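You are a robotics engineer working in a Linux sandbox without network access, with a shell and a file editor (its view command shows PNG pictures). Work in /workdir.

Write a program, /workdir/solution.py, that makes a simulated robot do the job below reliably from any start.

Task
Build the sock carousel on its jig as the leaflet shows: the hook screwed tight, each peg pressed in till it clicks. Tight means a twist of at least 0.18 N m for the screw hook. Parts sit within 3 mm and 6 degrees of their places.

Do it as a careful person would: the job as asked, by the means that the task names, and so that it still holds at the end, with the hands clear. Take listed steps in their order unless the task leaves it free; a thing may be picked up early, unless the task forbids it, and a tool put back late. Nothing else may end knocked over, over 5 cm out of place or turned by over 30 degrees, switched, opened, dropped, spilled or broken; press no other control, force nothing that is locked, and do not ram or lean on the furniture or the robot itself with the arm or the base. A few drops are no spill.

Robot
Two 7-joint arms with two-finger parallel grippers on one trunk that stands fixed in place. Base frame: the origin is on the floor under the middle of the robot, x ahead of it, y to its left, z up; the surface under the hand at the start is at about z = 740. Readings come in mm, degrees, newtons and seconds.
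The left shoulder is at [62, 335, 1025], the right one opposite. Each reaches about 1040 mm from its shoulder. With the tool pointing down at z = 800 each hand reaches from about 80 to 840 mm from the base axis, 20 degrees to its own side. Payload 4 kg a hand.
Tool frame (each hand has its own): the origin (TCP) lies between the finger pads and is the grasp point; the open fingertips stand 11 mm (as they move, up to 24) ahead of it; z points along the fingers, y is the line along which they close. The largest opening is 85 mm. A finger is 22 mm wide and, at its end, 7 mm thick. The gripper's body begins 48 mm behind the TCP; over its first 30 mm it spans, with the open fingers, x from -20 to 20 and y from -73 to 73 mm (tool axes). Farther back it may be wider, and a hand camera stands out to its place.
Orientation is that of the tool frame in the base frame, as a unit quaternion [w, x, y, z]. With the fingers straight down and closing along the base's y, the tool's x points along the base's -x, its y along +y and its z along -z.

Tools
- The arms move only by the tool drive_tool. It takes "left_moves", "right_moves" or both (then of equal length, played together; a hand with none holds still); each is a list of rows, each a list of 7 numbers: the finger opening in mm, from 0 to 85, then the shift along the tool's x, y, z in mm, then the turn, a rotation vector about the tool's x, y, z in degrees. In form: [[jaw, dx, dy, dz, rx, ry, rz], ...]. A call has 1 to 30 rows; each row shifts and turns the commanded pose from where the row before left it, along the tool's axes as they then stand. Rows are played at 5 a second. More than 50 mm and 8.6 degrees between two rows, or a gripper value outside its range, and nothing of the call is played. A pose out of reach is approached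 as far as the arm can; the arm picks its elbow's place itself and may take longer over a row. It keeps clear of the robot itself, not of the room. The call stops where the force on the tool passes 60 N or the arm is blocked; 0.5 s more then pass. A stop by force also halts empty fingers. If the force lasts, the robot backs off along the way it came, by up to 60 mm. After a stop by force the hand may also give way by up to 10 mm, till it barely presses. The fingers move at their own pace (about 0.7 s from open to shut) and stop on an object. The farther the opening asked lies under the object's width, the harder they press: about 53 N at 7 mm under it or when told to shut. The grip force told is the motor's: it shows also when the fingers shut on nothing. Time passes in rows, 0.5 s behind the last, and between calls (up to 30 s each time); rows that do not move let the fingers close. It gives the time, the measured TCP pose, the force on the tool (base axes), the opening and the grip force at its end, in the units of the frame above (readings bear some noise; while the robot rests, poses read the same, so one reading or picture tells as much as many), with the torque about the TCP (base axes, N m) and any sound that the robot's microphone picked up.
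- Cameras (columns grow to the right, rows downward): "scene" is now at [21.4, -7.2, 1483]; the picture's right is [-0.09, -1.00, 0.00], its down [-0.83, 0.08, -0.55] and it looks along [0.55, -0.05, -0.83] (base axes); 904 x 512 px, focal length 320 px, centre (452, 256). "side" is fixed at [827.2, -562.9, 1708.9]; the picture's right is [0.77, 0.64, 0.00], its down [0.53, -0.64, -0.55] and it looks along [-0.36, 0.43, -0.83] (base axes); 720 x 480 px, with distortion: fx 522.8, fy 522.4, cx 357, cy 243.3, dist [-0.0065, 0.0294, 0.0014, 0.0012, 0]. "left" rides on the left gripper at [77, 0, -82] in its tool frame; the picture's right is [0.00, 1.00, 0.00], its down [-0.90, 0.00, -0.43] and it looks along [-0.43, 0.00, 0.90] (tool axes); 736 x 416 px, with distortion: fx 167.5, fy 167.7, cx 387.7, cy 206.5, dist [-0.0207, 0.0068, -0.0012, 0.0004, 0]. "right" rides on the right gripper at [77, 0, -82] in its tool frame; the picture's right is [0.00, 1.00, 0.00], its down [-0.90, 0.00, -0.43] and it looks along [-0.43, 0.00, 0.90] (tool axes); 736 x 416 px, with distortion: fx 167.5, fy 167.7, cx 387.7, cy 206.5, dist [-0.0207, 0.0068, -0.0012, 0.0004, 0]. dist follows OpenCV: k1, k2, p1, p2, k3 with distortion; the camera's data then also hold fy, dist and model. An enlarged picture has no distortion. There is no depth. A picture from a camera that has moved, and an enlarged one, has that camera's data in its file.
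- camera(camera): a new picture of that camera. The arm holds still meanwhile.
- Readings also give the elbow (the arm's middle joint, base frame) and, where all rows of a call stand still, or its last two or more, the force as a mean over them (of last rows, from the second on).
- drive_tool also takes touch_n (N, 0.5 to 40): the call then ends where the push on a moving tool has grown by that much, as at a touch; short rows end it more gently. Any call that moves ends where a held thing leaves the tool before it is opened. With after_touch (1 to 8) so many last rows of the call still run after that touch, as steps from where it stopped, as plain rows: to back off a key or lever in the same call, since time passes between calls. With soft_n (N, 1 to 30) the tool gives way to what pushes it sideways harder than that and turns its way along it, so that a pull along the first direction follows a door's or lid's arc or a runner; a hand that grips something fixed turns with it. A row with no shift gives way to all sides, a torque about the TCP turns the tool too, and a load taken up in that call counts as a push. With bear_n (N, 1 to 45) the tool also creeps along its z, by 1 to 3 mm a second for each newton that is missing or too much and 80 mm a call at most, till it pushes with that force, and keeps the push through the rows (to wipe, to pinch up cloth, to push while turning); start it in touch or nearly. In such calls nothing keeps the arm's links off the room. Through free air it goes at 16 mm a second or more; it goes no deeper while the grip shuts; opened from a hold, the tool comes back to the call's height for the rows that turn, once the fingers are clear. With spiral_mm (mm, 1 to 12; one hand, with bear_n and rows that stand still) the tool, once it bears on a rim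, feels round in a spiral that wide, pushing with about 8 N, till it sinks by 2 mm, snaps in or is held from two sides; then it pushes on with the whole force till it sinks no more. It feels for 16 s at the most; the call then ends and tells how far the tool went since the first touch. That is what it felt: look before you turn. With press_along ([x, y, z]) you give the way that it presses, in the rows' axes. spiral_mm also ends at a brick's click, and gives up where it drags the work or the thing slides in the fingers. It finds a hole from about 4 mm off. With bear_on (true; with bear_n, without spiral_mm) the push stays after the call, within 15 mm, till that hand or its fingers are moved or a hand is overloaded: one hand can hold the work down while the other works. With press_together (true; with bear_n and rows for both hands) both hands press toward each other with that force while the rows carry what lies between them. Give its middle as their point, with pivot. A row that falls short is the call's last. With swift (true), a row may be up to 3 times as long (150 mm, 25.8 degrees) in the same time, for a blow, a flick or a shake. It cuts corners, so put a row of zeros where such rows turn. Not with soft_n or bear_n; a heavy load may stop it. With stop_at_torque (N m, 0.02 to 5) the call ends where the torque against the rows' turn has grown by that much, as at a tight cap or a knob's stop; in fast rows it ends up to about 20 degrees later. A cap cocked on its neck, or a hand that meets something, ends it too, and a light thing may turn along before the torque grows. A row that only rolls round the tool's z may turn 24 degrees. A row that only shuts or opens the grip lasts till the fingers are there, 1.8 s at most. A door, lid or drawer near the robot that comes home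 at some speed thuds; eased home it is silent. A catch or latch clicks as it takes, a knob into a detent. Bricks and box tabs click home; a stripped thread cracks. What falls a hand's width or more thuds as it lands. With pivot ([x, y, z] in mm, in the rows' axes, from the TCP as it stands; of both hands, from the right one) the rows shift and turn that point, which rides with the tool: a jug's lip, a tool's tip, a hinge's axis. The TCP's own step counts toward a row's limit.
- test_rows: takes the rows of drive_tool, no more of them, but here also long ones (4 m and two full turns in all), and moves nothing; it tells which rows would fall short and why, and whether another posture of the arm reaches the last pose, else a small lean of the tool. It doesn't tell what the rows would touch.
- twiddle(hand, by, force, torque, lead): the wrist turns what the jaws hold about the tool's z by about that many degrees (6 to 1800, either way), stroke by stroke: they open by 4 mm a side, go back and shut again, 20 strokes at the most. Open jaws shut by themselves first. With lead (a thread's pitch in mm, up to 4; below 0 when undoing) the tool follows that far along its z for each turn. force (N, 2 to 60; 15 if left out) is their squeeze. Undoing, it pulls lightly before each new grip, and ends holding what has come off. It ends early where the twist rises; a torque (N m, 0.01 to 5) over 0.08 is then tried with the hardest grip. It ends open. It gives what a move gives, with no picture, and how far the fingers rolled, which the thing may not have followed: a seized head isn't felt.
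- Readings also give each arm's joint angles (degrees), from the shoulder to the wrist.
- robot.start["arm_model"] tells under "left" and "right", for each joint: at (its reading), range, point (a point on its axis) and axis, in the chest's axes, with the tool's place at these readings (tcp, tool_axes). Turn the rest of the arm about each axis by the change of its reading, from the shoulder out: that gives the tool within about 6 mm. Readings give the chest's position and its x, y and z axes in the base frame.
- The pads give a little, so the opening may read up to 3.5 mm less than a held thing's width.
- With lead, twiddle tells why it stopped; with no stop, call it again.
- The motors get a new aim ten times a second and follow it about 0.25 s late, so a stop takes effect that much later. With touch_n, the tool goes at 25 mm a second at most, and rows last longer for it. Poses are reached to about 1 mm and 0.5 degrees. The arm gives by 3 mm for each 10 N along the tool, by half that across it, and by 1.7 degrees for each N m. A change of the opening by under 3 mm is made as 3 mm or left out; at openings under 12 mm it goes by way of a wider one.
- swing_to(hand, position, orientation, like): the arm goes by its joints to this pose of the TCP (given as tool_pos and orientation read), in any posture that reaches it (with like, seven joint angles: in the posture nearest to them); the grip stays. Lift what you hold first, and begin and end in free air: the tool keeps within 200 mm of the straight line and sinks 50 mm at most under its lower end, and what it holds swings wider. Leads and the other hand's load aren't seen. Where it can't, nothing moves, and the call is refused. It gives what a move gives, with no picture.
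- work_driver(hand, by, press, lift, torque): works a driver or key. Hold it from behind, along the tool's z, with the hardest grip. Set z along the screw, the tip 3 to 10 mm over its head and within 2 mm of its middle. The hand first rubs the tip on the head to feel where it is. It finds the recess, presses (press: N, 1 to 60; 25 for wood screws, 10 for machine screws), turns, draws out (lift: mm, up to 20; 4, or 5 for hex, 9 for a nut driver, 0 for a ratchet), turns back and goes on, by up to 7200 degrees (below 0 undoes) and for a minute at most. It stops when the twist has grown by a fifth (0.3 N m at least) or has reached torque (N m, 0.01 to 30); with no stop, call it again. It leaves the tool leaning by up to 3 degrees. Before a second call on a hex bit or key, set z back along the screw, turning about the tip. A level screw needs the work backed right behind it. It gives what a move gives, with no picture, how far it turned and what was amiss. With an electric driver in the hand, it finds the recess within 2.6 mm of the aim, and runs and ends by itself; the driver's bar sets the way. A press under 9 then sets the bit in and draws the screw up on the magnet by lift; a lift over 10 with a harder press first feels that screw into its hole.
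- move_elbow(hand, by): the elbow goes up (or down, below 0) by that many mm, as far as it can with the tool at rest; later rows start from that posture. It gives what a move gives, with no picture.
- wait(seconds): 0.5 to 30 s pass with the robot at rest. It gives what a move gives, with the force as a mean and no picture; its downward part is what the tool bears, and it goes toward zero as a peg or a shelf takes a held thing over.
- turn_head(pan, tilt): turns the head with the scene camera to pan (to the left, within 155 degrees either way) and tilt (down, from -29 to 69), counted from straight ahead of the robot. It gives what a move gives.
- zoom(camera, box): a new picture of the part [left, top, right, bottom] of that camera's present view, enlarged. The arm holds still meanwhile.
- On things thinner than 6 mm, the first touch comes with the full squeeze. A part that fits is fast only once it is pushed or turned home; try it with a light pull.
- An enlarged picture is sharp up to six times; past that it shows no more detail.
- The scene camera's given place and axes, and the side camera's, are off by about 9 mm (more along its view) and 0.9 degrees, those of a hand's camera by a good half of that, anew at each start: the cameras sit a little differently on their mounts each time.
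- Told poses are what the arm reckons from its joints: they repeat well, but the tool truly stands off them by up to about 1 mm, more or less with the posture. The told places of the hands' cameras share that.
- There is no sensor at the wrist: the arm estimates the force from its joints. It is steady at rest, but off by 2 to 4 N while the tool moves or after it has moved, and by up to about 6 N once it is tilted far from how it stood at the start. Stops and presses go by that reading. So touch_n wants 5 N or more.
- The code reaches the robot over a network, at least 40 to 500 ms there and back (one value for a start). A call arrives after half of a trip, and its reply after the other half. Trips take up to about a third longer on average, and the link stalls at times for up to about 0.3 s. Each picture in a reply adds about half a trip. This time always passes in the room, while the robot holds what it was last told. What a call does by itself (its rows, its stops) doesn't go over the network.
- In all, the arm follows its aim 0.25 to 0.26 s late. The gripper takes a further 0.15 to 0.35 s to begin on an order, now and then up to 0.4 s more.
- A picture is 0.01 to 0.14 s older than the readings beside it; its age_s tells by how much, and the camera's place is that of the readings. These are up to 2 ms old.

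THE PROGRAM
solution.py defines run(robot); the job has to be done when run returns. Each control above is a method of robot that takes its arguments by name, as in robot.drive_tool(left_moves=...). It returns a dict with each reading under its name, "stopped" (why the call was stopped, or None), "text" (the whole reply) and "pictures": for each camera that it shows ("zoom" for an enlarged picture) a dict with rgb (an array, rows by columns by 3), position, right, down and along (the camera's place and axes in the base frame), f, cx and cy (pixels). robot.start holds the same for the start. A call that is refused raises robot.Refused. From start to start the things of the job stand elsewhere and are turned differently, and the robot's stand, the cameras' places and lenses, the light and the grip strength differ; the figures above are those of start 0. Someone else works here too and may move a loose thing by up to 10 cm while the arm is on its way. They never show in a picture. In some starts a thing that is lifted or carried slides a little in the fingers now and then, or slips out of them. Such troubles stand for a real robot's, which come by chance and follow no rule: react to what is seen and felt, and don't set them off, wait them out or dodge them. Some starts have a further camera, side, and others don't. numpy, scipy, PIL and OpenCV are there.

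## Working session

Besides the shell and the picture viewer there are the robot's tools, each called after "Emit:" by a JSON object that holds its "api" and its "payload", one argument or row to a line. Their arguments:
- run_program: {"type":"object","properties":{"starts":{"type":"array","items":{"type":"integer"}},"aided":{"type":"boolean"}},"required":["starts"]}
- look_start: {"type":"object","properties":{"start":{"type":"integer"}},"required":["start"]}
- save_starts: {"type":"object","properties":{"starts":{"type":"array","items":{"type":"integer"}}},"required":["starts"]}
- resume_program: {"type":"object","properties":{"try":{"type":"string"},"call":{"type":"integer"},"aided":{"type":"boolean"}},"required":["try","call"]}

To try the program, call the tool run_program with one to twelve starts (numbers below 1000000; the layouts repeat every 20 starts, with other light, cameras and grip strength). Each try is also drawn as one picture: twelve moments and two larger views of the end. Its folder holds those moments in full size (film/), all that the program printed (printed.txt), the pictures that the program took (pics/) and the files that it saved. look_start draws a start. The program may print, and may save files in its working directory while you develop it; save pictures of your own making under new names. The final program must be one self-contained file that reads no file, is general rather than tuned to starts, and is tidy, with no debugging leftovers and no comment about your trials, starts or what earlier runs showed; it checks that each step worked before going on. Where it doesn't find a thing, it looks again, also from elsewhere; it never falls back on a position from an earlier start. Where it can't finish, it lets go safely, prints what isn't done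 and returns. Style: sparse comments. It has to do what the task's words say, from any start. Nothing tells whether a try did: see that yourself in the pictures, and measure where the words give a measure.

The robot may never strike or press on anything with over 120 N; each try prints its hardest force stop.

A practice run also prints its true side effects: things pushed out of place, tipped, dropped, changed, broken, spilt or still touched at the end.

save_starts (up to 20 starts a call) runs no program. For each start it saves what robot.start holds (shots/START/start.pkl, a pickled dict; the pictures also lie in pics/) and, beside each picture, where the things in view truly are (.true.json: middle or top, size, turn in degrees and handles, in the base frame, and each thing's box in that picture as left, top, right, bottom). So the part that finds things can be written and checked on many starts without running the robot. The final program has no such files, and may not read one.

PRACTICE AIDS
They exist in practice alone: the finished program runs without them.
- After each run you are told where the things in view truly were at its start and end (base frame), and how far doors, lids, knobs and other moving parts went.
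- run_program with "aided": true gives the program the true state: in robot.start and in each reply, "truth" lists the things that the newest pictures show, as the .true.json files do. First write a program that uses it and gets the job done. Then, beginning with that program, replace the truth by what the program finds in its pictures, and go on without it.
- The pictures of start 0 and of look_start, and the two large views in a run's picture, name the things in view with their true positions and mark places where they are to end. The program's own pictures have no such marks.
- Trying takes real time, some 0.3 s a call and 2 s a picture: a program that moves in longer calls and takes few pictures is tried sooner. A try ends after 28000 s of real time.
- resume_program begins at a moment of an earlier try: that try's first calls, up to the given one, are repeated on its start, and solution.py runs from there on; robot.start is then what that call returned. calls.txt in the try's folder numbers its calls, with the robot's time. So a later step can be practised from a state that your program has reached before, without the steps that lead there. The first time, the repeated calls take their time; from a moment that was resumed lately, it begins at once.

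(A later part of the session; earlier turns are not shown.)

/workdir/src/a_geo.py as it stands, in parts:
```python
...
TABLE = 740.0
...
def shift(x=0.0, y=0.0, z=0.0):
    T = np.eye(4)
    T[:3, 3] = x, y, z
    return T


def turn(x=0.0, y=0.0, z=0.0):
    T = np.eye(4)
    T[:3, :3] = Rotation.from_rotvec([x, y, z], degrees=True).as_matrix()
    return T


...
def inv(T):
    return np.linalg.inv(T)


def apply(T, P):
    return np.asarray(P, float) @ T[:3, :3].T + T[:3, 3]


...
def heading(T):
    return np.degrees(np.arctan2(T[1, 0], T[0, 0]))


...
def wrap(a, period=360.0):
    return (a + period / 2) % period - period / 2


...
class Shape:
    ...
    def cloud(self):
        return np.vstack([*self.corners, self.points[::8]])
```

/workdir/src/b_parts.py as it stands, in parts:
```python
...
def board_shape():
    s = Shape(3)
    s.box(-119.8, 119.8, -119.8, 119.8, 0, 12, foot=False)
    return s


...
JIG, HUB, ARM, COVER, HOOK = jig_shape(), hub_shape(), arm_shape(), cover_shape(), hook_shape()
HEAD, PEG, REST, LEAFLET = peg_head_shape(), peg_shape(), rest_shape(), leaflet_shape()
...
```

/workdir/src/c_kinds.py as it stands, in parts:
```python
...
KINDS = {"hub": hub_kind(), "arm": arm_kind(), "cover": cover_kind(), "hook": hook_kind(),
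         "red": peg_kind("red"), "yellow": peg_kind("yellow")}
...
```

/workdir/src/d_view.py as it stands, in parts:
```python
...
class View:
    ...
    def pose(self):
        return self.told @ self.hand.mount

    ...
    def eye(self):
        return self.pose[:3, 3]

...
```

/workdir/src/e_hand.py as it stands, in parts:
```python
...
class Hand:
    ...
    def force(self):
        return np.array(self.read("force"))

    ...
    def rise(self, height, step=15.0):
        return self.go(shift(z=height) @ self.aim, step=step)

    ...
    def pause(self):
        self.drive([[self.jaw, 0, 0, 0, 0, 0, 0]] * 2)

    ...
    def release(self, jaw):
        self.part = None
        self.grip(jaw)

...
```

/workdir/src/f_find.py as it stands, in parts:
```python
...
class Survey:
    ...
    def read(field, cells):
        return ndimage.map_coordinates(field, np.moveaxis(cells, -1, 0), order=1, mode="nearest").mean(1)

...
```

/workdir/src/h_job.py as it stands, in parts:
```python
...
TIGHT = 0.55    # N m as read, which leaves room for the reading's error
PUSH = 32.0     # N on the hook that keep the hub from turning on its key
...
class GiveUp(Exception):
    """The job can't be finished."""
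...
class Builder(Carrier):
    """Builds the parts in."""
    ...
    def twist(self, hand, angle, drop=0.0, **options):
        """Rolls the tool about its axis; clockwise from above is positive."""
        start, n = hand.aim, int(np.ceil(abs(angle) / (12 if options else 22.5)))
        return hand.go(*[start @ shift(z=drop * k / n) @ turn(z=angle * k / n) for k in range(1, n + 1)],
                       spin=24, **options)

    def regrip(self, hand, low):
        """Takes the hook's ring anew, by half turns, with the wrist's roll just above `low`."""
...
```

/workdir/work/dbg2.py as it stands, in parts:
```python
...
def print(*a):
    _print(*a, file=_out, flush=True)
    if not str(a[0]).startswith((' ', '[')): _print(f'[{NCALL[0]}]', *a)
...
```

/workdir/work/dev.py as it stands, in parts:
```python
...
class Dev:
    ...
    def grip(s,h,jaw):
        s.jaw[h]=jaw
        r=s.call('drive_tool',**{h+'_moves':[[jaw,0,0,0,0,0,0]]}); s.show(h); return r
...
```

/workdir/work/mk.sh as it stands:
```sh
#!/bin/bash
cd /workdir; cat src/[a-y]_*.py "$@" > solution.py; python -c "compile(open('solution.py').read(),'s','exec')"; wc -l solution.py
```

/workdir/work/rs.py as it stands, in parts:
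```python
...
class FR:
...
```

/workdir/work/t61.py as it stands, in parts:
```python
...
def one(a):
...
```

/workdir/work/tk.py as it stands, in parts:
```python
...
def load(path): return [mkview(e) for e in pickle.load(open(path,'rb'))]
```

```bash
cd /workdir && grep -n "stopped while" runs/05*/printed.txt runs/04*/printed.txt | head -20; cat work/tk.py; cat work/rs.py
```

```text
runs/052_start219/printed.txt:2:[335] Trying again: the hand was stopped while it turned the hook.
runs/056_start1003/printed.txt:2:Trying again: the hand was stopped while it turned the hook.
runs/056_start1007/printed.txt:1:Trying again: the hand was stopped while it turned the hook.
runs/047_start219/printed.txt:2:[328] Trying again: the hand was stopped while it turned the hook.
runs/047_start234/printed.txt:1:[301] Trying again: the hand was stopped while it turned the hook.
runs/047_start298/printed.txt:2:[362] Trying again: the hand was stopped while it turned the hook.
import sys,glob,pickle,json,os
for f in sorted(glob.glob('/workdir/src/[a-y]_*.py')): exec(compile(open(f).read(),f,'exec'))
np.set_printoptions(precision=2, suppress=True, linewidth=200)
def draw(view,items,sc=1.0,reach=None):
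    im=cv2.resize(view.rgb[:,:,::-1],None,fx=sc,fy=sc,interpolation=cv2.INTER_CUBIC).copy()
    for shape,T in items:
        p,t=view.visible(shape,T)
        for u in view.project(apply(T,p)):
            cv2.circle(im,tuple(np.round(((u+.5)*sc-.5)*16).astype(int)),12,(255,0,255),-1,cv2.LINE_AA,4)
    return im
def tile(ims,cols,out,sc=1):
    H=max(i.shape[0] for i in ims);W=max(i.shape[1] for i in ims)
    rows=(len(ims)+cols-1)//cols
    M=np.zeros((rows*H,cols*W,3),np.uint8)
    for k,i in enumerate(ims): M[k//cols*H:k//cols*H+i.shape[0],k%cols*W:k%cols*W+i.shape[1]]=i
    if sc!=1: M=cv2.resize(M,None,fx=sc,fy=sc,interpolation=cv2.INTER_AREA)
    cv2.imwrite(out,M)
def ps(T): return f"{T[:3,3]} rv{rotvec(T)}"
def fitdims(build,dims,free,stage,nv,spread,reaches):
    """stage(v)-> list of (view,T); joint fit of dims"""
    dims=dict(dims); v=np.zeros(nv); spread=np.r_[spread,np.full(len(free),3.)]
    for reach in reaches:
        sh=build(**dims); pairs=[]
        for view,T in stage(v):
            idx,p,t=view.visible(sh,T)
            pairs.append((idx,apply(inv(T),view.eye),*view.find_edges(apply(T,p),t@T[:3,:3].T,reach)))
        weight=np.concatenate([p[-1] for p in pairs])
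        def mis(u,s): return np.concatenate([((view.project(apply(T,s.edges(eye)[0][idx]))-px)*n).sum(1) for (view,T),(idx,eye,px,n,_) in zip(stage(u),pairs)])
        m=mis(v,sh); J=[(mis(v+.01*e,sh)-m)/.01 for e in np.eye(nv)]
        for k in free:
            for eps in (1e-4,-1e-4):
                s2=build(**{**dims,k:dims[k]+eps})
                if len(s2.points)==len(sh.points) and len(s2.cores)==len(sh.cores): break
            J.append((mis(v,s2)-m)/eps)
        J=np.stack(J,1); left=m
        for soft in (reach,reach/2,reach/4,reach/4):
            w=weight/(1+(left/soft)**2)**2/.25
            st=-np.linalg.solve(J.T@(J*w[:,None])+np.diag(spread**-2.),J.T@(w*m)+np.r_[v,np.zeros(len(free))]/spread**2); left=m+J@st
        v=v+st[:nv]
        for k,x in zip(free,st[nv:]): dims[k]+=x
    stage(v)
    print('median miss',np.median(np.abs(left[weight>.3])),'share',np.mean((weight>.15)&(np.abs(left)<.4)))
    print({k:round(float(x),2) for k,x in dims.items()})
    return v,dims
class FH:
    def __init__(self,mount=np.eye(4),grey=np.full(3,85.)): self.mount=mount; self.offset=np.zeros(3); self.grey=grey
def mkview(e):
    C=e['told']; rgb=e['rgb'] if 'rgb' in e else cv2.imdecode(e['png'],1)
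    v=View(dict(rgb=rgb,f=e['f'],cx=e['centre'][0]+.5,cy=e['centre'][1]+.5,right=C[:3,0],down=C[:3,1],along=C[:3,2],position=C[:3,3]),FH(inv(C)@e['pose'],e.get('grey',np.full(3,85.))))
    v.mask.solids=list(e['solids']); v.mask.corners=list(e.get('corners',[])); v.mask=v.mask if 'corners' in e else Shape().add(gripper_shape(85,False),v.tool); v.e=e; v.tag=e.get('tag'); return v
def load(path): return [mkview(e) for e in pickle.load(open(path,'rb'))]
import sys,time; sys.path.insert(0,'work')
from tk import *
class FR:
    def __init__(s,k): s.start=pickle.load(open(f'shots/{k}/start.pkl','rb'))
def mkpart(p): return p and Part(KINDS[p[0]],p[1],KINDS[p[0]].lies[p[2]] if p[2] is not None else None,p[3])
def restore(run,call,k=0):
    L=pickle.load(open(f'runs/{run}/log2.pkl','rb')); S=L['states'][call]
    job=Builder(FR(k)); job.jig,job.rest,job.leaflet=S['jig'],S['rest'],S['leaflet']
    for s,(f,d,p) in zip(job.seats,S['seats']): s.filled,s.done,s.place=f,d,p
    job.loose=[mkpart(p) for p in S['loose']]
    for h,e in zip(job.hands,S['hands']):
        h.mount,h.bias,h.jig,h.jaw=e['mount'],e['bias'],e['jig'],e['jaw']; h.part=mkpart(e['part'])
        if h.part: h.hold=Grip(*e['hold'])
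    return job,L
```

```bash
cd /workdir && for r in 052_start219 047_start219 047_start234 047_start298; do echo "== $r"; grep -n -B16 -A1 "stopped while" runs/$r/trace.txt | cut -c1-260; done
```

```text
== 052_start219
138-      twist 4 [464.1  -0.8 907.1] F[-4.5  4.1 30.2] Tz -0.03 j7 11.6 gap 6.8 elbow [167.0, 45.8, 1315.9]
139-      twist 116 [461.4  -1.3 907.1] F[-1.9 -0.6  0.1] Tz -0.04 j7 112.5 gap 6.8 elbow [206.0, 114.9, 1356.1]
140-      twist 180 [461.9  -0.8 906. ] F[0.4 0.  0.8] Tz 0.09 j7 119.5 gap 6.8 elbow [187.8, 86.1, 1343.0]
141-      twist 180 [461.4  -1.3 905.8] F[ 0.  -1.2  0. ] Tz 0.08 j7 120.2 gap 6.8 elbow [185.2, 82.1, 1341.1]
142-      twist 180 [461.4  -1.3 904.7] F[-0.6 -1.5  0.3] Tz -0.01 j7 121.8 gap 6.8 elbow [181.0, 74.9, 1336.8]
143-      twist 180 [462.1  -0.7 904.6] F[-0.7  1.4 -0.1] Tz 0.02 j7 122.7 gap 6.8 elbow [179.1, 69.1, 1332.0]
144-      twist 180 [462.3  -0.6 904.3] F[ 0.3  1.6 -0.1] Tz 0.01 j7 124.1 gap 6.8 elbow [175.8, 62.0, 1327.9]
145-      [326] t600.2 left [462.8  -0.4 903.7] F[1.0, 3.2, 0.0] gap 7 heard None  torque
146-      twist 180 [462.8  -0.4 903.7] F[1.  3.2 0. ] Tz -0.14 j7 120.2 gap 6.8 elbow [174.1, 56.0, 1322.9]
147-      YAW after -78 [('hub', 4), ('arm', 0), ('arm', 0), ('arm', 0), ('arm', 0)]
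148-      twist 4 [462.9  -0.7 903.4] F[ 0.4  1.4 -0.1] Tz -0.09 j7 58.1 gap 6.8 elbow [152.0, -7.9, 1258.0]
149-      YAW after 3.8 [('hub', 0), ('arm', 0), ('arm', 1), ('arm', -1), ('arm', 0)]
150-      twist 40 [463.   -0.3 903.2] F[-5.   5.1 33.6] Tz 0.11 j7 84.0 gap 6.8 elbow [178.1, 64.0, 1328.9]
151-      YAW after 40 [('hub', 0), ('arm', 0), ('arm', 1), ('arm', -1), ('arm', 0)]
152-      [333] t612.6 left [462.6  -0.2 903. ] F[-1.0, 2.1, -0.3] gap 7 heard None  stopped in row 1 (left hand): the force on the tool passed its limit at 60 N (the readings are from after the stop); the commanded pose is now the mea
153-      twist 4 [462.6  -0.2 903. ] F[-1.   2.1 -0.3] Tz -0.1 j7 85.3 gap 6.8 elbow [180.2, 67.0, 1331.1]
154:Trying again: the hand was stopped while it turned the hook.
155-[342] t631.1 survey 
== 047_start219
123-      [300] t567.5 left [462.4   0.1 902.2] F[1.7, 0.9, 1.0] gap 7 heard None  torque
124-      twist 180 [462.4   0.1 902.2] F[1.7 0.9 1. ] Tz -0.01 j7 97.5 gap 6.8 elbow [161.0, 25.9, 1298.2]
125-      twist 4 [462.4   0.2 902.5] F[0.7 0.7 0.7] Tz 0.12 j7 32.4 gap 6.8 elbow [148.8, -26.1, 1232.0]
126-      twist 40 [463.   -0.  902.1] F[-0.4  2.7 15.7] Tz 0.09 j7 59.9 gap 6.8 elbow [166.9, 43.1, 1313.0]
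127-      twist 4 [463.1  -0.  902.1] F[-1.8  3.2 15.6] Tz 0.04 j7 63.3 gap 6.8 elbow [169.0, 45.9, 1316.0]
128-      twist 4 [463.1   0.1 902.1] F[-1.   2.7 15.7] Tz 0.05 j7 66.7 gap 6.8 elbow [170.1, 49.1, 1317.9]
129-      twist 4 [462.6   0.2 901.7] F[-2.6  3.  12.2] Tz 0.04 j7 70.1 gap 7.2 elbow [170.1, 54.0, 1322.1]
130-      twist 4 [462.7   0.1 901.7] F[-3.9  4.3 14.7] Tz 0.1 j7 73.6 gap 7.2 elbow [173.0, 57.1, 1324.0]
131-      twist 4 [462.7   0.1 901.7] F[-3.8  4.2 14.6] Tz 0.04 j7 77.1 gap 6.8 elbow [175.0, 60.1, 1326.0]
132-      twist 4 [462.8   0.1 901.6] F[-2.2  3.9 12.8] Tz 0.11 j7 81.2 gap 6.8 elbow [175.0, 60.1, 1326.0]
133-      twist 4 [462.8   0.1 901.6] F[-3.5  3.9 13.3] Tz 0.03 j7 84.5 gap 6.8 elbow [177.0, 63.0, 1327.8]
134-      twist 4 [462.8   0.1 901.6] F[-3.3  3.9 13.4] Tz 0.03 j7 87.8 gap 6.8 elbow [179.0, 65.9, 1329.9]
135-      twist 4 [462.8   0.1 901.6] F[-2.8  4.3 13.1] Tz 0.18 j7 91.2 gap 6.8 elbow [179.9, 68.9, 1331.9]
136-      twist 4 [462.8   0.1 901.6] F[-2.6  3.1 13.5] Tz 0.16 j7 94.6 gap 6.8 elbow [181.8, 72.0, 1334.0]
137-      [326] t599.7 left [462.5   0.2 901.6] F[3.5, 1.4, -0.8] gap 7 heard None  stopped in row 1 (left hand): the force on the tool passed its limit at 60 N (the readings are from after the stop); the commanded pose is now the mea
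138-      twist 4 [462.5   0.2 901.6] F[ 3.5  1.4 -0.8] Tz -0.09 j7 95.2 gap 7.2 elbow [184.0, 73.2, 1334.0]
139:Trying again: the hand was stopped while it turned the hook.
140-[335] t618.8 survey 
== 047_start234
119-      twist 180 [513.   50.1 903.8] F[ 0.9  3.  -0.2] Tz -0.02 j7 126.4 gap 6.7 elbow [212.9, 58.0, 1307.0]
120-      twist 180 [513.   50.8 902.9] F[ 0.7  2.4 -0.1] Tz 0.13 j7 128.0 gap 6.7 elbow [211.0, 49.9, 1301.0]
121-      twist 180 [513.   50.6 902.7] F[-0.1  2.9 -0.6] Tz -0.05 j7 126.1 gap 6.7 elbow [214.0, 61.0, 1309.0]
122-      twist 180 [513.2  50.8 901.8] F[-0.4  1.6  1.6] Tz 0.06 j7 124.3 gap 6.7 elbow [217.9, 71.0, 1316.0]
123-      twist 180 [513.   50.8 900.7] F[0.2 2.9 0.5] Tz 0.04 j7 125.4 gap 6.7 elbow [216.0, 65.1, 1311.9]
124-      [283] t534.7 left [513.5  50.9 899.9] F[-1.7, 0.5, -1.0] gap 7 heard None  torque
125-      twist 180 [513.5  50.9 899.9] F[-1.7  0.5 -1. ] Tz 0.21 j7 122.5 gap 7.0 elbow [221.0, 72.9, 1315.9]
126-      twist 4 [513.6  51.1 900.1] F[-1.5 -1.6  0.5] Tz 0.03 j7 59.6 gap 7.0 elbow [205.9, 10.0, 1256.1]
127-      twist 40 [513.8  51.2 899.6] F[-3.7  0.6 13.1] Tz 0.07 j7 86.1 gap 6.7 elbow [224.0, 82.9, 1322.9]
128-      twist 4 [513.8  51.3 899.5] F[-4.9  1.9 16.1] Tz 0.19 j7 89.6 gap 7.0 elbow [225.0, 86.9, 1326.0]
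129-      twist 4 [513.9  51.3 899.5] F[-4.3  0.4 14.7] Tz 0.13 j7 93.1 gap 7.0 elbow [226.0, 91.2, 1329.1]
130-      twist 4 [513.9  51.2 899.5] F[-3.1  3.1 14.9] Tz 0.27 j7 96.1 gap 7.0 elbow [227.0, 92.9, 1330.1]
131-      twist 4 [513.9  51.2 899.5] F[-3.1  2.4 14.2] Tz 0.24 j7 99.6 gap 7.0 elbow [228.1, 97.0, 1332.2]
132-      twist 4 [514.   51.2 899.4] F[-2.6  0.5 13.9] Tz 0.28 j7 102.8 gap 7.0 elbow [230.0, 100.0, 1334.0]
133-      [299] t555.8 left [512.2  48.8 898.4] F[0.9, -0.5, -0.1] gap 7 heard None  stopped in row 1 (left hand): the force on the tool passed its limit at 60 N (the readings are from after the stop); the commanded pose is now the mea
134-      twist 4 [512.2  48.8 898.4] F[ 0.9 -0.5 -0.1] Tz 0.16 j7 104.6 gap 6.7 elbow [233.0, 100.9, 1333.1]
135:Trying again: the hand was stopped while it turned the hook.
136-[308] t574.9 survey 
== 047_start298
140-      twist 180 [612.2 100.9 902.9] F[ 0.9 -2.7 -0.7] Tz 0.19 j7 122.4 gap 6.6 elbow [301.1, 85.1, 1267.9]
141-      twist 180 [612.5 100.5 901.6] F[ 0.9 -2.6  0.2] Tz 0.03 j7 123.2 gap 6.6 elbow [301.1, 79.1, 1261.8]
142-      [338] t527.1 left [612.6 100.3 901.8] F[0.5, -0.9, 1.0] gap 7 heard None  torque
143-      twist 180 [612.6 100.3 901.8] F[ 0.5 -0.9  1. ] Tz -0.07 j7 89.7 gap 6.6 elbow [299.9, 62.0, 1242.8]
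144-      twist 4 [612.3 100.3 901.9] F[ 0.5 -0.8 -0.9] Tz 0.08 j7 19.4 gap 6.6 elbow [304.1, 39.1, 1206.1]
145-      twist 40 [613.1 100.  901.7] F[-2.3 -0.2 13. ] Tz 0.17 j7 50.1 gap 6.6 elbow [302.9, 90.1, 1271.0]
146-      twist 4 [612.8 100.1 901.6] F[-3.   2.7 13.6] Tz 0.07 j7 53.8 gap 6.6 elbow [302.0, 92.9, 1273.9]
147-      twist 4 [612.9 100.1 901.6] F[-2.1  1.5 12.9] Tz 0.14 j7 57.3 gap 6.6 elbow [302.0, 94.9, 1275.9]
148-      twist 4 [612.9 100.1 901.6] F[-1.6  1.4 13.5] Tz 0.2 j7 61.2 gap 6.6 elbow [303.0, 97.9, 1278.0]
149-      twist 4 [612.9 100.  901.6] F[-1.8  0.9 12.4] Tz 0.23 j7 64.6 gap 6.6 elbow [303.0, 99.8, 1279.9]
150-      twist 4 [613.  100.  901.6] F[-1.1  0.8 13.2] Tz 0.2 j7 68.2 gap 6.6 elbow [303.0, 102.8, 1281.8]
151-      twist 4 [613.3 100.  901.6] F[-1.   0.9 12.4] Tz 0.19 j7 71.6 gap 6.6 elbow [305.2, 106.1, 1282.9]
152-      twist 4 [613.3 100.  901.5] F[-2.7  0.6 13. ] Tz 0.14 j7 75.4 gap 6.6 elbow [304.1, 105.0, 1284.0]
153-      twist 4 [613.3 100.  901.5] F[-2.6  1.2 12. ] Tz 0.25 j7 79.2 gap 6.6 elbow [305.1, 108.0, 1286.0]
154-      [360] t548.7 left [612.8 100.2 901.4] F[0.3, 0.7, 0.9] gap 7 heard None  stopped in row 1 (left hand): the force on the tool passed its limit at 60 N (the readings are from after the stop); the commanded pose is now the mea
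155-      twist 4 [612.8 100.2 901.4] F[0.3 0.7 0.9] Tz -0.04 j7 82.3 gap 7.0 elbow [306.1, 110.9, 1287.0]
156:Trying again: the hand was stopped while it turned the hook.
157-[369] t564.3 survey 
```

```bash
cd /workdir && cat work/t61.py; nproc; ls work | tr '\n' ' '
```

```text
exec(open('work/rs.py').read())
from multiprocessing import Pool
W=pickle.load(open('work/worlds.pkl','rb'))
def one(a):
    s,seed=a; rng=np.random.default_rng(seed*100+s); t0=time.time()
    job=Builder(FR(s)); J,R,Lf,parts=W[s]
    dj,dr=shift(*rng.normal(0,2.5,2)),shift(*rng.normal(0,2.5,2))
    job.jig,job.rest,job.leaflet=dj@J,dr@R,Lf
    for h in job.hands: h.jig=shift(*rng.normal(0,1,2))@job.jig
    names=[n for n,_,_ in parts if 'peg' in n]
    if seed%2: rng.shuffle(names)
    names=iter(names); K={k.name:k for k in KINDS.values()}
    job.loose=[Part(K[next(names)],dr@T) if 'peg' in n else Part(K[n],shift(*rng.normal(0,2,2))@T,K[n].lies[l]) for n,T,l in parts]
    if seed>=4:     # something was moved
        c=[p for p in job.loose if p.lie]; p=c[rng.integers(len(c))]
        for _ in range(50):
            a=rng.uniform(0,6.3); T=shift(*rng.uniform(40,100)*np.array([np.cos(a),np.sin(a)]))@p.pose
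            pts=apply(T,p.kind.shape.cloud)
            if job.room(job.hands[0],p).clearance(pts+(0,0,3)*np.ones(3)*0).min()>-1e9 and Shape().add(job.room(job.hands[0],p),np.eye(4)).clearance(pts[pts[:,2]>TABLE+7]).min()>5: p.pose=T; break
    out=[]
    def fetch(plan):
        part,take=plan(); h=take.hand; job.loose.remove(part); h.part,h.hold,h.misses=part,Grip(take.grip.pose,take.grip.width),0
        out.append(f'{part.kind.name[:3]}:{h.side[0]}{take.strain+take.squeeze:.1f}'); return h
    def put(h,seat,st):
        out[-1]+=f'+{st.strain+st.squeeze:.1f}'; h.part=None; seat.fill(True)
        if seat.kind.shape is HOOK: seat.place=seat.place@turn(z=rng.uniform(0,360))
    def pass_on(g,seat):
        t=job.other(g); p,c=job.best_pass(g.part.kind,g,g.hold,job.seat_stances(t,seat,seat.kind.grips))
        if p is None: return False
        t.part,t.hold,t.misses=g.part,Grip(p[0].pose,p[0].width),0; g.part=None; out[-1]+=f'>pass{c:.1f}'; return True
    def approach(st,alone=True): pass
    def ex(p,h,g): raise GiveUp(f"extract {p.kind.name} {p.middle.round()} rel jig {(p.middle-job.jig[:3,3]).round()} rel rest {(p.middle-job.rest[:3,3]).round()} leaflet {(p.middle-job.leaflet[:3,3]).round()}")
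    job.extract=ex
    def press(seats):
        options=[[st for h in job.hands for st in stances(h,[h.jig@seat.place],THUMBS,job.room(h,seat),25)] for seat in seats]
        ch,c=cheapest((sum(s.strain for s in g),lambda g=g:crowding(g),g) for g in product(*options) if len({s.hand for s in g})==len(g))
        if c>2: out.append(f'P{c:.1f}')
        for x in seats: x.done=True
    sd=job.set_down
    def set_down(h): out[-1]+='>DOWN'; sd(h)
    for h in job.hands:
        h.go=lambda *a,**k:True; h.grip=lambda j:0
    job.fetch,job.put,job.pass_on,job.press,job.approach,job.set_down=fetch,put,pass_on,press,approach,set_down
    try:
        job.make_way()
        for n in range(70):
            if all(x.done for x in job.seats): break
            job.advance()
        else: out.append('LOOP')
    except Exception as e: out.append(f'EXC {type(e).__name__} {e}')
    return f'{s} {seed} {time.time()-t0:.0f}s n={len(out)} '+' '.join(out).replace('0.0','0')
if __name__=='__main__':
    with Pool(int(sys.argv[1])) as P:
        for r in P.imap(one,[(s,seed) for seed in map(int,sys.argv[2:]) for s in range(20)]): print(r,flush=True)
2
a.png b.png c1.py c2.py c53 cal0.pkl col.py dbg.py dbg2.py dbg3.py dev.py e1.py e10.py e11.py e12.py e2.py e3.py e4.py e5.py e50.py e51.py e52.py e5a.py e6.py e7.py e8.py e9.py ed.py exp_tight.py f1.py f2.py f3.py f4.py f5.py f6.py g1.py hook.pkl ik.py layouts.pkl m0.png m1.png mk.sh mkset.py mo.py mont.py o.png o1.txt o2.txt p1.py p2.py probe.py res.py rs.py s1.py sm.py st.py starts.pkl sv.py t1.py t2.py t20.py t21.py t22.py t23.py t24.py t25.py t26.py t27.py t28.py t29.py t3.py t30.py t31.pkl t31.py t32.py t33.py t34.py t35.py t36.py t37.py t38.py t39.py t4.py t40.py t41.py t42.py t43.py t44.py t45.py t46.py t47.py t47.txt t5.py t50.py t51.py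 t52.py t53.pkl t53.py t54.py t55.py t56.py t6.py t60.py t61.py t61.txt t62.py t63.py t64.py t65.py t66.py t67.py t7.py tk.py tq.py tr.py undef.py worlds.pkl 
```

```bash
cd /workdir && python - <<'E'
import json,glob
import numpy as np
for k in range(200,220):
    T={}
    items=[]
    for f in glob.glob(f'shots/{k}/pics/*.true.json'):
        d=json.load(open(f))
        d=d if isinstance(d,list) else d.get('things',d)
        if len(d)>len(items): items=d
    if k==200: print(json.dumps(items[0]))
    s=''
    for t in items:
        if 'peg' in t['name'] and 'rest' not in t['name']: continue
        s+=f" {t['name'].split()[-1]}({t['centre'][0]:.0f},{t['centre'][1]:.0f})"
    print(k,s)
E
```

```text
{"name": "carousel hub", "centre": [621.0, -120.0, 763.0], "size": [58.0, 58.0, 46.0], "yaw": 48.0, "tilt": 0, "foot_top_z": [740.0, 786.0], "box": [266, 325, 299, 359]}
200  hub(621,-120) arm(403,220) arm(657,194) arm(517,270) arm(725,437) cover(487,-458) hook(581,-246) rest(444,-256)
201  hub(640,-13) arm(455,357) arm(314,304) arm(447,215) arm(573,226) cover(710,-257) hook(445,-485) rest(514,-283)
202  hub(494,-275) arm(226,167) arm(574,167) arm(385,333) arm(399,134) cover(243,-345) hook(539,-449) rest(369,-370)
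203  hub(340,-133) arm(366,289) arm(266,203) arm(461,362) arm(578,284) cover(369,-414) hook(612,-135) rest(468,-227)
204  hub(590,-112) arm(493,245) arm(620,342) arm(579,109) arm(345,233) cover(279,-395) hook(528,-490) rest(415,-261)
205  hub(258,-79) arm(280,426) arm(422,306) arm(393,434) arm(538,433) cover(624,-229) hook(552,-108) rest(391,-179)
206  hub(598,-140) arm(400,325) arm(669,205) arm(491,337) arm(593,470) cover(681,-300) hook(389,-256) rest(492,-241)
207  hub(554,-89) arm(290,349) arm(367,482) arm(443,328) arm(565,215) cover(531,-217) hook(211,-164) rest(386,-253)
208  hub(589,-136) arm(349,164) arm(602,40) arm(324,316) arm(498,259) cover(582,-291) hook(565,-404) rest(357,-317)
209  hub(413,-471) arm(422,275) arm(504,423) arm(342,331) arm(626,271) cover(663,-71) hook(578,-208) rest(397,-213)
210  hub(504,-286) arm(256,386) arm(472,373) arm(387,323) arm(559,276) cover(545,28) hook(517,-107) leaflet(708,183)
211  hub(693,-17) arm(558,374) arm(380,366) arm(703,268) arm(565,150) cover(562,-502) hook(429,-496) rest(526,-253)
212  hub(586,169) arm(314,302) arm(448,416) arm(290,462) arm(438,517) cover(316,-355) hook(507,-58) rest(364,-157)
213  hub(671,13) arm(366,294) arm(515,267) arm(661,314) arm(585,122) cover(699,-416) hook(555,-436) rest(427,-357)
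214  hub(664,-112) arm(690,215) arm(490,308) arm(588,383) arm(660,369) cover(714,0) hook(667,-287) rest(523,-213)
215  hub(618,-70) arm(480,273) arm(388,304) arm(310,385) arm(595,227) cover(428,-527) hook(313,-305) rest(477,-285)
216  hub(396,-234) arm(395,343) arm(499,366) arm(603,220) arm(614,417) cover(710,82) hook(717,-113) rest(517,-301)
217  hub(545,-52) arm(332,411) arm(554,105) arm(362,282) arm(276,191) cover(539,-169) hook(302,-149) rest(442,-350)
218  hub(503,-330) arm(527,431) arm(651,370) arm(455,384) arm(769,315) cover(804,27) hook(774,-162) rest(616,-249)
219  hub(621,-234) arm(484,346) arm(611,376) arm(620,-19) arm(665,233) cover(357,-180) hook(572,-143) rest(484,-357)
```

```bash
cd /workdir && python - <<'E'
exec(open('work/rs.py').read())
W=pickle.load(open('work/worlds.pkl','rb'))
K={k.name:k for k in KINDS.values()}
rel={}
for s in range(20):
    J,R,Lf,parts=W[s]; j=J[:2,3]
    # least clearances between things, on the ground plan
    things=[('jig',apply(J,board_shape().cloud)),('rest',apply(R,REST.cloud)),('leaf',apply(Lf,LEAFLET.cloud))]+[(n,apply(T,K[n].shape.cloud)) for n,T,l in parts if 'peg' not in n]
    def hull(P):
        h=cv2.convexHull(P[:,:2].astype(np.float32))[:,0]
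        return np.vstack([np.linspace(a,b,30) for a,b in zip(h,np.roll(h,-1,0))])
    H=[(n,hull(P)) for n,P in things]
    d=sorted((round(float(np.linalg.norm(a[:,None]-b[None],axis=2).min())),n,m) for i,(n,a) in enumerate(H) for m,b in H[:i])
    print(s,'jig',j.round(),'rest',(R[:2,3]-j).round(),round(heading(R)),'leaf',(Lf[:2,3]-j).round(),round(heading(Lf)),d[:3],[l for n,T,l in parts if n in('arm','hook')])
    for n,T,l in parts:
        if 'peg' not in n: rel.setdefault(n,[]).append(apply(T,K[n].shape.cloud.mean(0))[:2]-j)
for n,v in rel.items(): print(n,np.min(v,0).round(),np.max(v,0).round())
print([(n,(inv(W[0][1])@T)[:3,3].round().tolist()) for n,T,l in W[0][3] if 'peg' in n])
E
```

```text
0 jig [512.  58.] rest [ -61. -315.] 93 leaf [244.  -7.] 11 [(0, 'arm', 'jig'), (35, 'rest', 'jig'), (43, 'arm', 'leaf')] [0, 0, 0, 0, 0]
1 jig [418.   5.] rest [  95. -283.] 100 leaf [307.  84.] -9 [(0, 'arm', 'jig'), (26, 'hub', 'jig'), (26, 'rest', 'jig')] [0, 0, 0, 0, 0]
2 jig [362. -46.] rest [  14. -322.] 95 leaf [304. -71.] 7 [(4, 'arm', 'jig'), (39, 'cover', 'rest'), (43, 'rest', 'jig')] [0, 0, 0, 0, 0]
3 jig [416.  50.] rest [  55. -279.] 91 leaf [264. -85.] 3 [(1, 'rest', 'jig'), (35, 'hub', 'jig'), (36, 'arm', 'arm')] [0, 0, 0, 0, 0]
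4 jig [409.  11.] rest [   1. -261.] 78 leaf [288. -71.] -11 [(1, 'rest', 'jig'), (17, 'arm', 'arm'), (42, 'cover', 'rest')] [0, 0, 0, 0, 0]
5 jig [370. 152.] rest [  20. -327.] 104 leaf [315.  22.] 11 [(0, 'arm', 'jig'), (24, 'hub', 'rest'), (30, 'arm', 'arm')] [0, 0, 0, 0, 0]
6 jig [510.  58.] rest [ -18. -307.] 88 leaf [279.  75.] 3 [(15, 'hub', 'rest'), (28, 'hook', 'rest'), (28, 'rest', 'jig')] [0, 0, 0, 0, 0]
7 jig [364. 104.] rest [  23. -356.] 85 leaf [305.  26.] -4 [(23, 'arm', 'arm'), (46, 'arm', 'jig'), (46, 'arm', 'jig')] [0, 0, 0, 0, 0]
8 jig [409.   3.] rest [ -44. -324.] 65 leaf [272.   9.] 2 [(0, 'arm', 'jig'), (3, 'arm', 'jig'), (31, 'arm', 'arm')] [0, 0, 0, 0, 0]
9 jig [457.  55.] rest [ -55. -276.] 105 leaf [295.  30.] -1 [(12, 'rest', 'jig'), (17, 'arm', 'jig'), (40, 'arm', 'arm')] [0, 0, 0, 0, 0]
10 jig [366.  90.] rest [ -40. -300.] 88 leaf [251.  90.] -4 [(16, 'arm', 'jig'), (22, 'rest', 'jig'), (28, 'cover', 'leaf')] [0, 0, 0, 0, 0]
11 jig [465.   4.] rest [  65. -256.] 87 leaf [315.  -1.] 2 [(0, 'rest', 'jig'), (10, 'arm', 'jig'), (30, 'arm', 'leaf')] [0, 0, 0, 0, 0]
12 jig [415. 150.] rest [ -42. -305.] 82 leaf [297.  73.] 12 [(0, 'arm', 'jig'), (0, 'hub', 'jig'), (26, 'arm', 'arm')] [0, 0, 0, 0, 0]
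13 jig [463. -54.] rest [ -35. -311.] 86 leaf [303.  52.] -2 [(16, 'arm', 'jig'), (34, 'rest', 'jig'), (42, 'hub', 'jig')] [0, 0, 0, 0, 0]
14 jig [511.  55.] rest [  11. -263.] 102 leaf [296.  -7.] 3 [(0, 'rest', 'jig'), (28, 'cover', 'jig'), (41, 'arm', 'leaf')] [0, 0, 0, 0, 0]
15 jig [410.  -1.] rest [  65. -285.] 73 leaf [304.   7.] 8 [(26, 'arm', 'leaf'), (27, 'rest', 'jig'), (35, 'arm', 'arm')] [0, 0, 0, 0, 0]
16 jig [510.  46.] rest [   4. -353.] 91 leaf [300. -20.] 5 [(14, 'cover', 'jig'), (35, 'hub', 'rest'), (39, 'arm', 'arm')] [0, 0, 0, 0, 0]
17 jig [369.  -4.] rest [  76. -348.] 119 leaf [312.   2.] 5 [(2, 'hook', 'jig'), (17, 'hub', 'jig'), (33, 'arm', 'arm')] [0, 0, 0, 0, 0]
18 jig [613. 105.] rest [  -3. -366.] 90 leaf [269. -41.] -2 [(25, 'hub', 'rest'), (26, 'arm', 'arm'), (38, 'arm', 'jig')] [0, 0, 0, 0, 0]
19 jig [459.  -3.] rest [  23. -355.] 104 leaf [287. -66.] -4 [(0, 'arm', 'jig'), (15, 'hook', 'jig'), (33, 'hook', 'arm')] [0, 0, 0, 0, 0]
arm [-159.  -16.] [249. 417.]
cover [-135. -529.] [293.  31.]
hook [-153. -501.] [ 207. -139.]
hub [-116. -533.] [236.  63.]
[('yellow peg', [-75.0, -30.0, 70.0]), ('yellow peg', [-75.0, 30.0, 70.0]), ('red peg', [-25.0, -30.0, 70.0]), ('red peg', [-25.0, 30.0, 70.0]), ('yellow peg', [25.0, -30.0, 70.0]), ('red peg', [25.0, 30.0, 70.0]), ('yellow peg', [75.0, -30.0, 70.0]), ('red peg', [75.0, 30.0, 70.0])]
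```

```bash
cd /workdir && cat > work/t68.py <<'E'
src=open('work/t61.py').read().split("if __name__")[0].replace("Builder(FR(s))","Builder(FR(s%20))")
exec(src)
K_={k.name:k for k in KINDS.values()}
def hull(P):
    h=cv2.convexHull(P[:,:2].astype(np.float32))[:,0]
    return h,np.vstack([np.linspace(a,b,25) for a,b in zip(h,np.roll(h,-1,0))])
def gap(A,B):
    if cv2.intersectConvexConvex(A[0],B[0])[0]>0: return -1
    return np.linalg.norm(A[1][:,None]-B[1][None],axis=2).min()
def synth(s):
    r=np.random.default_rng(s); u=r.uniform
    j=np.array([r.choice([363,363,413,413,463,463,513,513,563,613]),r.choice([-100,-50,0,0,50,50,100,150,200])],float)
    J=shift(*j,TABLE)@turn(z=45); H=[hull(apply(J,JIG.cloud))]
    Lf=shift(*j+(u(245,320),u(-90,90)),TABLE)@turn(z=u(-12,12)); H.append(hull(apply(Lf,LEAFLET.cloud)))
    def place(shape,lie,xr,yr,yaw,least):
        while True:
            T=shift(*j+(u(*xr),u(*yr)),TABLE)@turn(z=u(*yaw))@lie
            P=apply(T,shape.cloud); h=hull(P); m=P.mean(0)
            if P[:,0].min()>j[0]-172+0*m[0] and abs(m[1])<560 and min(np.hypot(m[0]-62,abs(m[1])-335),999)<800 and all(gap(h,o)>least for o in H): H.append(h); return T
    R=place(REST,np.eye(4),(-70,100),(-370,-250),(60,120),22)
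    parts=[(n,R@inv(W[0][1])@T,l) for n,T,l in W[0][3] if 'peg' in n]
    for n in ['arm']*4+['hub','cover','hook']:
        k=K_[n]; l=int(r.integers(2)) if n=='hook' else 0
        parts.append((n,place(k.shape,k.lies[l].pose,(-160,255),(-20,420),(0,360),22) if n=='arm' else place(k.shape,k.lies[l].pose,(-155,295),(-535,65),(0,360),22),l))
    return J,R,Lf,parts
W=dict(enumerate(W)) if not isinstance(W,dict) else W
def go(s):
    W[s]=synth(s); J,R,_,_=W[s]
    return f'jig{J[:2,3].round()} rest{(R-J)[:2,3].round()} '+one((s,4 if s%3==0 else 0))
if __name__=='__main__':
    with Pool(2) as P:
        for r in P.imap(go,range(int(sys.argv[1]),int(sys.argv[2]))): print(r,flush=True)
E
OMP_NUM_THREADS=1 OPENBLAS_NUM_THREADS=1 timeout 400 python work/t68.py 100 108
```

```text
jig[513. 150.] rest[  96. -298.] 100 0 3s n=15 hub:r1.5+0.7 arm:l0+0 arm:l0+0 arm:l0.1+0 arm:l0+0 cov:l0.2+0.2 hoo:r0>pass0.7+0.3 red:l0+0 red:l0.2+0.2 red:r0+0.7 red:r0+0 yel:l0.2+0.2 yel:r0.2+1.2 yel:r0+1.0 yel:r0+0
jig[413. 200.] rest[  67. -288.] 101 0 3s n=15 hub:r0+0 arm:l0+0 arm:l0.2+0.2 arm:l0+0 arm:l0+0 cov:r0+0 hoo:l0>pass1.0+0.3 red:l0+0 red:r0.2+0.3 red:l0+0 red:l0+0 yel:l0+0 yel:r0.2+0.7 yel:l0+0 yel:l0+0
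jig[463. -50.] rest[  46. -314.] 102 4 3s n=15 hub:r0+0 arm:l0+0 arm:l0+0 arm:l0+0 arm:l0+0 cov:r0.2+0.2 hoo:r0>pass0.7+0.3 red:r0+0 red:r0+0 red:r0+0 red:r0+0 yel:r0+0 yel:r0+0 yel:r0+0 yel:r0+0
jig[463.   0.] rest[  76. -358.] 103 0 3s n=15 hub:l0+0 arm:l0+0 arm:l0+0 arm:l0+0 arm:l0+0 cov:r0+0 hoo:r0.2>pass1.0+0.3 red:r0+0 red:r0+0 red:r0+0 red:r0+0 yel:r0.2+0.2 yel:r0+0 yel:r0+0 yel:r0+0
jig[513. 150.] rest[  -6. -280.] 104 0 4s n=15 hub:r0+0.1 arm:l0+0 arm:l0+0 arm:l0.6+0 arm:l0.9+1.0 cov:r0.2+0.2 hoo:r0>pass1.0+0.3 red:l0+0 red:l0+0 red:l0+0 red:r0+0 yel:l0+0 yel:l0+0 yel:l0.2+0.2 yel:r0+0
jig[413.  50.] rest[  -3. -345.] 105 4 3s n=15 hub:r0+0 arm:l0+0 arm:l0+0 arm:r0.9+0.2 arm:l0.5+0.2 cov:r0+0 hoo:l0.2>pass1.0+0.1 red:r0+0 red:r0+0 red:l0+0 red:r0.3+0 yel:l0.1+0 yel:r0+0 yel:r0+0 yel:r0+0
jig[463. 200.] rest[  94. -353.] 106 0 3s n=15 hub:l0+0 arm:l0+0 arm:l0+0 arm:l0+0 arm:l0.2+0 cov:l0+0 hoo:l0>pass0.7+1.4 red:l0.3+0.2 red:l0+0 red:l0.1+0 red:r0+0 yel:l1.2+0.2 yel:l0.4+0.2 yel:r0+0.8 yel:r0+0
jig[363.  50.] rest[  13. -361.] 107 0 3s n=15 hub:l0+0 arm:l0+0 arm:r0+0 arm:r1.2+0.7 arm:l0+0 cov:r0+0 hoo:r0>pass1.0+0.3 red:r0+0 red:l0+0 red:l0.2+0.2 red:l0.8+0.2 yel:r0+0 yel:r0+0 yel:r0+0 yel:r1.2+0
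```

```bash
cd /workdir && (OMP_NUM_THREADS=1 OPENBLAS_NUM_THREADS=1 nohup python work/t68.py 108 600 > work/t68.txt 2>&1 &) ; for r in 053_start219 053_start302 053_start305 053_start308 053_start317 053_start338; do echo "== $r"; grep -E "twist (4|40) " runs/$r/trace.txt | sed 's/ j7.* gap/ gap/; s/elbow.*//' | tail -14; done
```

```text
== 053_start219
      twist 40 [461.8  -1.9 901.8] F[-2.9  2.7 32. ] Tz 0.1 gap 6.8 
      twist 4 [462.7  -1.9 901.3] F[-1.9  1.2 30.7] Tz 0.08 gap 7.2 
      twist 4 [462.6  -1.9 901.3] F[-3.2  1.5 31. ] Tz 0.1 gap 7.2 
      twist 4 [462.5  -1.9 901.3] F[-3.7  2.3 30.6] Tz 0.24 gap 7.2 
      twist 4 [462.4  -1.9 901.3] F[-4.5  2.9 31.9] Tz 0.44 gap 7.2 
      twist 4 [462.2  -1.8 901.3] F[-3.7  2.  31.8] Tz 0.39 gap 7.2 
      twist 4 [462.2  -1.8 901.3] F[-4.   2.3 31.5] Tz 0.51 gap 7.2 
      twist 4 [462.3  -1.8 901.3] F[-3.4  1.8 32.3] Tz 0.32 gap 7.2 
      twist 4 [462.2  -1.8 901.3] F[-4.   1.8 31.8] Tz 0.44 gap 7.2 
      twist 4 [462.1  -1.7 901.3] F[-5.4  2.  32.6] Tz 0.56 gap 7.2 
      twist 4 [462.1  -1.7 901.3] F[-5.   2.3 32.7] Tz 0.68 gap 7.6 
      twist 4 [462.   -1.7 901.2] F[-5.4  1.8 32.6] Tz 0.61 gap 7.6 
      twist 4 [462.   -1.6 901.2] F[-4.7  1.8 30.3] Tz 0.66 gap 7.6 
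      twist 4 [461.9  -1.5 901.2] F[-4.8  1.8 29.9] Tz 0.71 gap 7.6 
== 053_start302
      twist 4 [362.7 -51.6 902.7] F[-6.2  6.7 31.4] Tz 0.22 gap 7.2 
      twist 4 [362.7 -50.8 902.3] F[-5.8  7.7 30.5] Tz -0.32 gap 7.2 
      twist 4 [362.7 -51.1 902.1] F[-5.8  6.7 29.4] Tz 0.06 gap 6.8 
      twist 4 [362.7 -51.2 902.1] F[-6.1  8.2 30.1] Tz 0.33 gap 7.2 
      twist 4 [362.1 -52.5 904.1] F[ 2.7 -0.2  0.8] Tz -0.28 gap 7.2 
      twist 40 [361.4 -52.3 903.6] F[-3.6  7.6 34.7] Tz -0.01 gap 7.2 
      twist 4 [361.4 -52.4 903.6] F[-4.4  7.9 35.1] Tz 0.03 gap 7.2 
      twist 4 [361.3 -52.4 903.6] F[-2.5  9.1 34.2] Tz 0.01 gap 7.2 
      twist 4 [361.2 -52.4 903.6] F[-3.8  9.6 34.5] Tz 0.17 gap 7.2 
      twist 4 [361.1 -52.3 903.6] F[-3.8  8.  33.8] Tz 0.28 gap 7.2 
      twist 4 [361.  -52.3 903.6] F[-3.   8.9 33.8] Tz 0.32 gap 7.2 
      twist 4 [361.1 -52.2 903.5] F[-5.2  9.5 33.4] Tz 0.38 gap 7.2 
      twist 4 [361.  -52.  903.5] F[-2.8  9.9 33.3] Tz 0.26 gap 7.2 
      twist 4 [360.9 -52.  903.5] F[-3.8 10.3 34.2] Tz 0.42 gap 7.2 
== 053_start305
      twist 40 [363.7 150.7 904.4] F[-2.1 -8.5 33.2] Tz 0.18 gap 6.8 
      twist 4 [364.  150.9 904.4] F[-3.6 -8.8 31.1] Tz 0.18 gap 6.8 
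      twist 4 [364.  150.9 904.4] F[-4.  -7.9 30.8] Tz 0.05 gap 6.8 
      twist 4 [364.  150.8 904.4] F[-4.5 -8.  30.7] Tz 0.26 gap 6.8 
      twist 4 [364.1 150.8 904.2] F[-4.6 -8.3 30.7] Tz 0.32 gap 6.8 
      twist 4 [364.  150.7 904.2] F[-4.3 -8.  31.6] Tz 0.18 gap 6.8 
      twist 4 [364.  150.7 904.2] F[-4.1 -8.4 30.8] Tz 0.25 gap 6.8 
      twist 4 [364.  150.7 904.2] F[ -3.9 -10.8  30.6] Tz 0.32 gap 6.8 
      twist 4 [363.9 150.7 904.2] F[ -3.7 -10.3  31.3] Tz 0.47 gap 6.8 
      twist 4 [363.8 150.7 904.1] F[ -4.1 -10.4  31. ] Tz 0.46 gap 6.8 
      twist 4 [363.8 150.7 904.1] F[-4.1 -9.9 30.7] Tz 0.55 gap 6.8 
      twist 4 [363.7 150.6 904.1] F[-3.9 -9.4 31.1] Tz 0.57 gap 7.2 
      twist 4 [363.6 150.6 904.1] F[-3.1 -9.  31.1] Tz 0.6 gap 7.2 
      twist 4 [363.6 150.6 904.1] F[-5.1 -9.4 31.1] Tz 0.74 gap 7.2 
== 053_start308
      twist 4 [413.2   0.2 902.4] F[-1.8 -0.3 -1.7] Tz -0.03 gap 6.7 
      twist 40 [413.8   1.  901.9] F[-8.9  4.5 30.7] Tz 0.15 gap 6.7 
      twist 4 [414.    0.8 901.9] F[-8.3  5.7 30.8] Tz 0.08 gap 6.7 
      twist 4 [414.    0.8 901.9] F[-9.1  6.3 30.8] Tz 0.21 gap 6.7 
      twist 4 [414.    0.8 901.8] F[-7.   4.1 30.4] Tz 0.2 gap 6.7 
      twist 4 [414.    0.8 901.8] F[-6.7  7.7 30.8] Tz 0.23 gap 7.2 
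      twist 4 [414.    0.8 901.8] F[-7.1  4.9 30. ] Tz 0.33 gap 7.2 
      twist 4 [414.    0.8 901.8] F[-7.5  4.4 29.7] Tz 0.35 gap 7.2 
      twist 4 [414.1   0.8 901.8] F[-5.1  4.3 31. ] Tz 0.35 gap 7.2 
      twist 4 [414.1   0.8 901.8] F[-6.2  4.6 29.4] Tz 0.45 gap 7.2 
      twist 4 [414.1   0.8 901.8] F[-5.9  2.5 28.8] Tz 0.45 gap 7.2 
      twist 4 [414.2   0.8 901.7] F[-7.4  3.7 29.1] Tz 0.52 gap 7.2 
      twist 4 [414.2   0.7 901.7] F[-6.3  5.  27.8] Tz 0.63 gap 7.2 
== 053_start317
      twist 4 [361.4   0.3 905. ] F[-0.1 -0.7  3.3] Tz 0.05 gap 6.9 
      twist 40 [361.1   0.8 904.6] F[-4.3 -7.9 38.4] Tz 0.14 gap 6.9 
      twist 4 [361.2   0.9 904.6] F[-5.3 -7.7 36.1] Tz 0.0 gap 6.9 
      twist 4 [361.2   1.1 904.5] F[-4.  -8.9 37.7] Tz 0.04 gap 6.9 
      twist 4 [361.2   1.1 904.5] F[-3.6 -6.1 36. ] Tz 0.1 gap 6.9 
      twist 4 [361.2   1.2 904.5] F[-3.8 -7.2 36.8] Tz 0.13 gap 6.9 
      twist 4 [361.2   1.3 904.5] F[-4.6 -6.6 36.7] Tz 0.14 gap 6.9 
      twist 4 [361.2   1.5 904.5] F[-4.4 -6.7 35.2] Tz 0.15 gap 6.9 
      twist 4 [361.3   1.6 904.5] F[-4.4 -5.5 37.3] Tz 0.15 gap 6.9 
      twist 4 [361.3   1.7 904.4] F[-4.3 -6.7 37.3] Tz 0.11 gap 6.9 
      twist 4 [361.3   1.8 904.4] F[-4.7 -6.2 37.1] Tz 0.23 gap 6.9 
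      twist 4 [361.3   1.8 904.3] F[-4.4 -6.6 37.5] Tz 0.54 gap 7.1 
      twist 4 [361.2   1.7 904.2] F[-3.7 -7.2 37.1] Tz 1.17 gap 7.6 
== 053_start338
      twist 4 [613.5  99.7 902.4] F[-6.4  2.2 31. ] Tz 0.12 gap 6.8 
      twist 4 [613.5  99.8 902.4] F[-5.8  1.9 30.7] Tz 0.08 gap 6.8 
      twist 4 [613.5  99.7 902.4] F[-8.2  3.9 29.7] Tz 0.12 gap 7.2 
      twist 4 [613.4  99.7 902.4] F[-7.9  2.4 28.7] Tz 0.13 gap 7.2 
      twist 4 [613.5  99.7 902.3] F[-9.3  1.6 30.2] Tz 0.25 gap 7.2 
      twist 4 [613.5  99.8 902.3] F[-7.1  1.9 30. ] Tz 0.24 gap 7.2 
      twist 4 [613.5  99.8 902.3] F[-6.9  0.4 30.5] Tz 0.29 gap 7.2 
      twist 4 [613.4  99.7 902.2] F[-9.2  1.9 29.2] Tz 0.34 gap 7.2 
      twist 4 [613.5  99.7 902.2] F[-6.2  1.9 29.5] Tz 0.43 gap 7.2 
      twist 4 [613.5  99.6 902.2] F[-6.5  2.2 29.7] Tz 0.43 gap 7.2 
      twist 4 [613.5  99.7 902.2] F[-6.8  1.8 30. ] Tz 0.47 gap 7.5 
      twist 4 [613.6  99.7 902.1] F[-6.6  1.1 28.3] Tz 0.51 gap 7.5 
      twist 4 [613.6  99.6 902.1] F[-7.1  3.2 30. ] Tz 0.62 gap 7.5 
      twist 4 [613.6  99.6 902.1] F[-8.1  4.5 30.1] Tz 0.71 gap 7.5 
```

```bash
cd /workdir && cat > work/dbg4.py <<'E'

# ======== experiment only
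_log = open('cycles.txt', 'w')
def _note(*a): print(*a, file=_log, flush=True)
def _state(hand): return f"{hand.pose[:3,3].round(1).tolist()} F{hand.force.tolist()} T{hand.read('torque')} gap {hand.read('finger_gap')} grip {hand.read('grasp_force')} heard {hand.reply.get('heard')}"
def _tighten(self, hand):
    self.regrip(hand, -115)
    self.twist(hand, -78)
    home = hand.aim
    tally = {}
    for cycle in range(20):
        v = cycle % 4
        if cycle:
            back = wrap(heading(inv(hand.aim) @ home))
            self.twist(hand, back)
            part = hand.part
            hand.release(25); hand.go(home, step=4); hand.grip(0); hand.part = part
        self.twist(hand, 3.8); hand.pause()
        slack, unloaded = hand.read("torque")[2], hand.force
        hand.go(hand.aim @ shift(z=10), step=3)
        depth = 10 * PUSH / np.clip(hand.force[2] - unloaded[2], 13, PUSH)
        ok = hand.go(hand.aim @ shift(z=depth - 10), step=3) and self.twist(hand, 40)
        _note('cycle', cycle, 'variant', v, 'slack', slack, _state(hand))
        res = 'loose'
        for k in range(18 if ok else 0):
            if v == 0: ok = self.twist(hand, 4)
            elif v == 1: ok = hand.go(hand.aim @ turn(z=4), spin=1.01)
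            elif v == 2: ok = hand.go(shift(*np.clip((hand.force - unloaded)[:2] / 8, -0.7, 0.7)) @ hand.aim @ turn(z=4))
            else: ok = self.twist(hand, 8)
            if not ok: break
            hand.pause()
            _note('   ', _state(hand), hand.reply['stopped'] or '')
            if hand.read("torque")[2] - slack > TIGHT:
                res = 'tight'; self.twist(hand, -3); break
        if not ok:
            res = 'STOP'; _note('   STOP', _state(hand), hand.reply['stopped'])
        else: hand.rise(depth, 6)
        tally.setdefault(v, []).append(res[0])
    print({v: ''.join(r) for v, r in tally.items()})
    raise GiveUp('test over')
Builder.tighten = _tighten
E
work/mk.sh work/dbg4.py; cat work/t68.txt | wc -l; grep -cE "EXC|LOOP" work/t68.txt
```

```text
2227 solution.py
25
1
```

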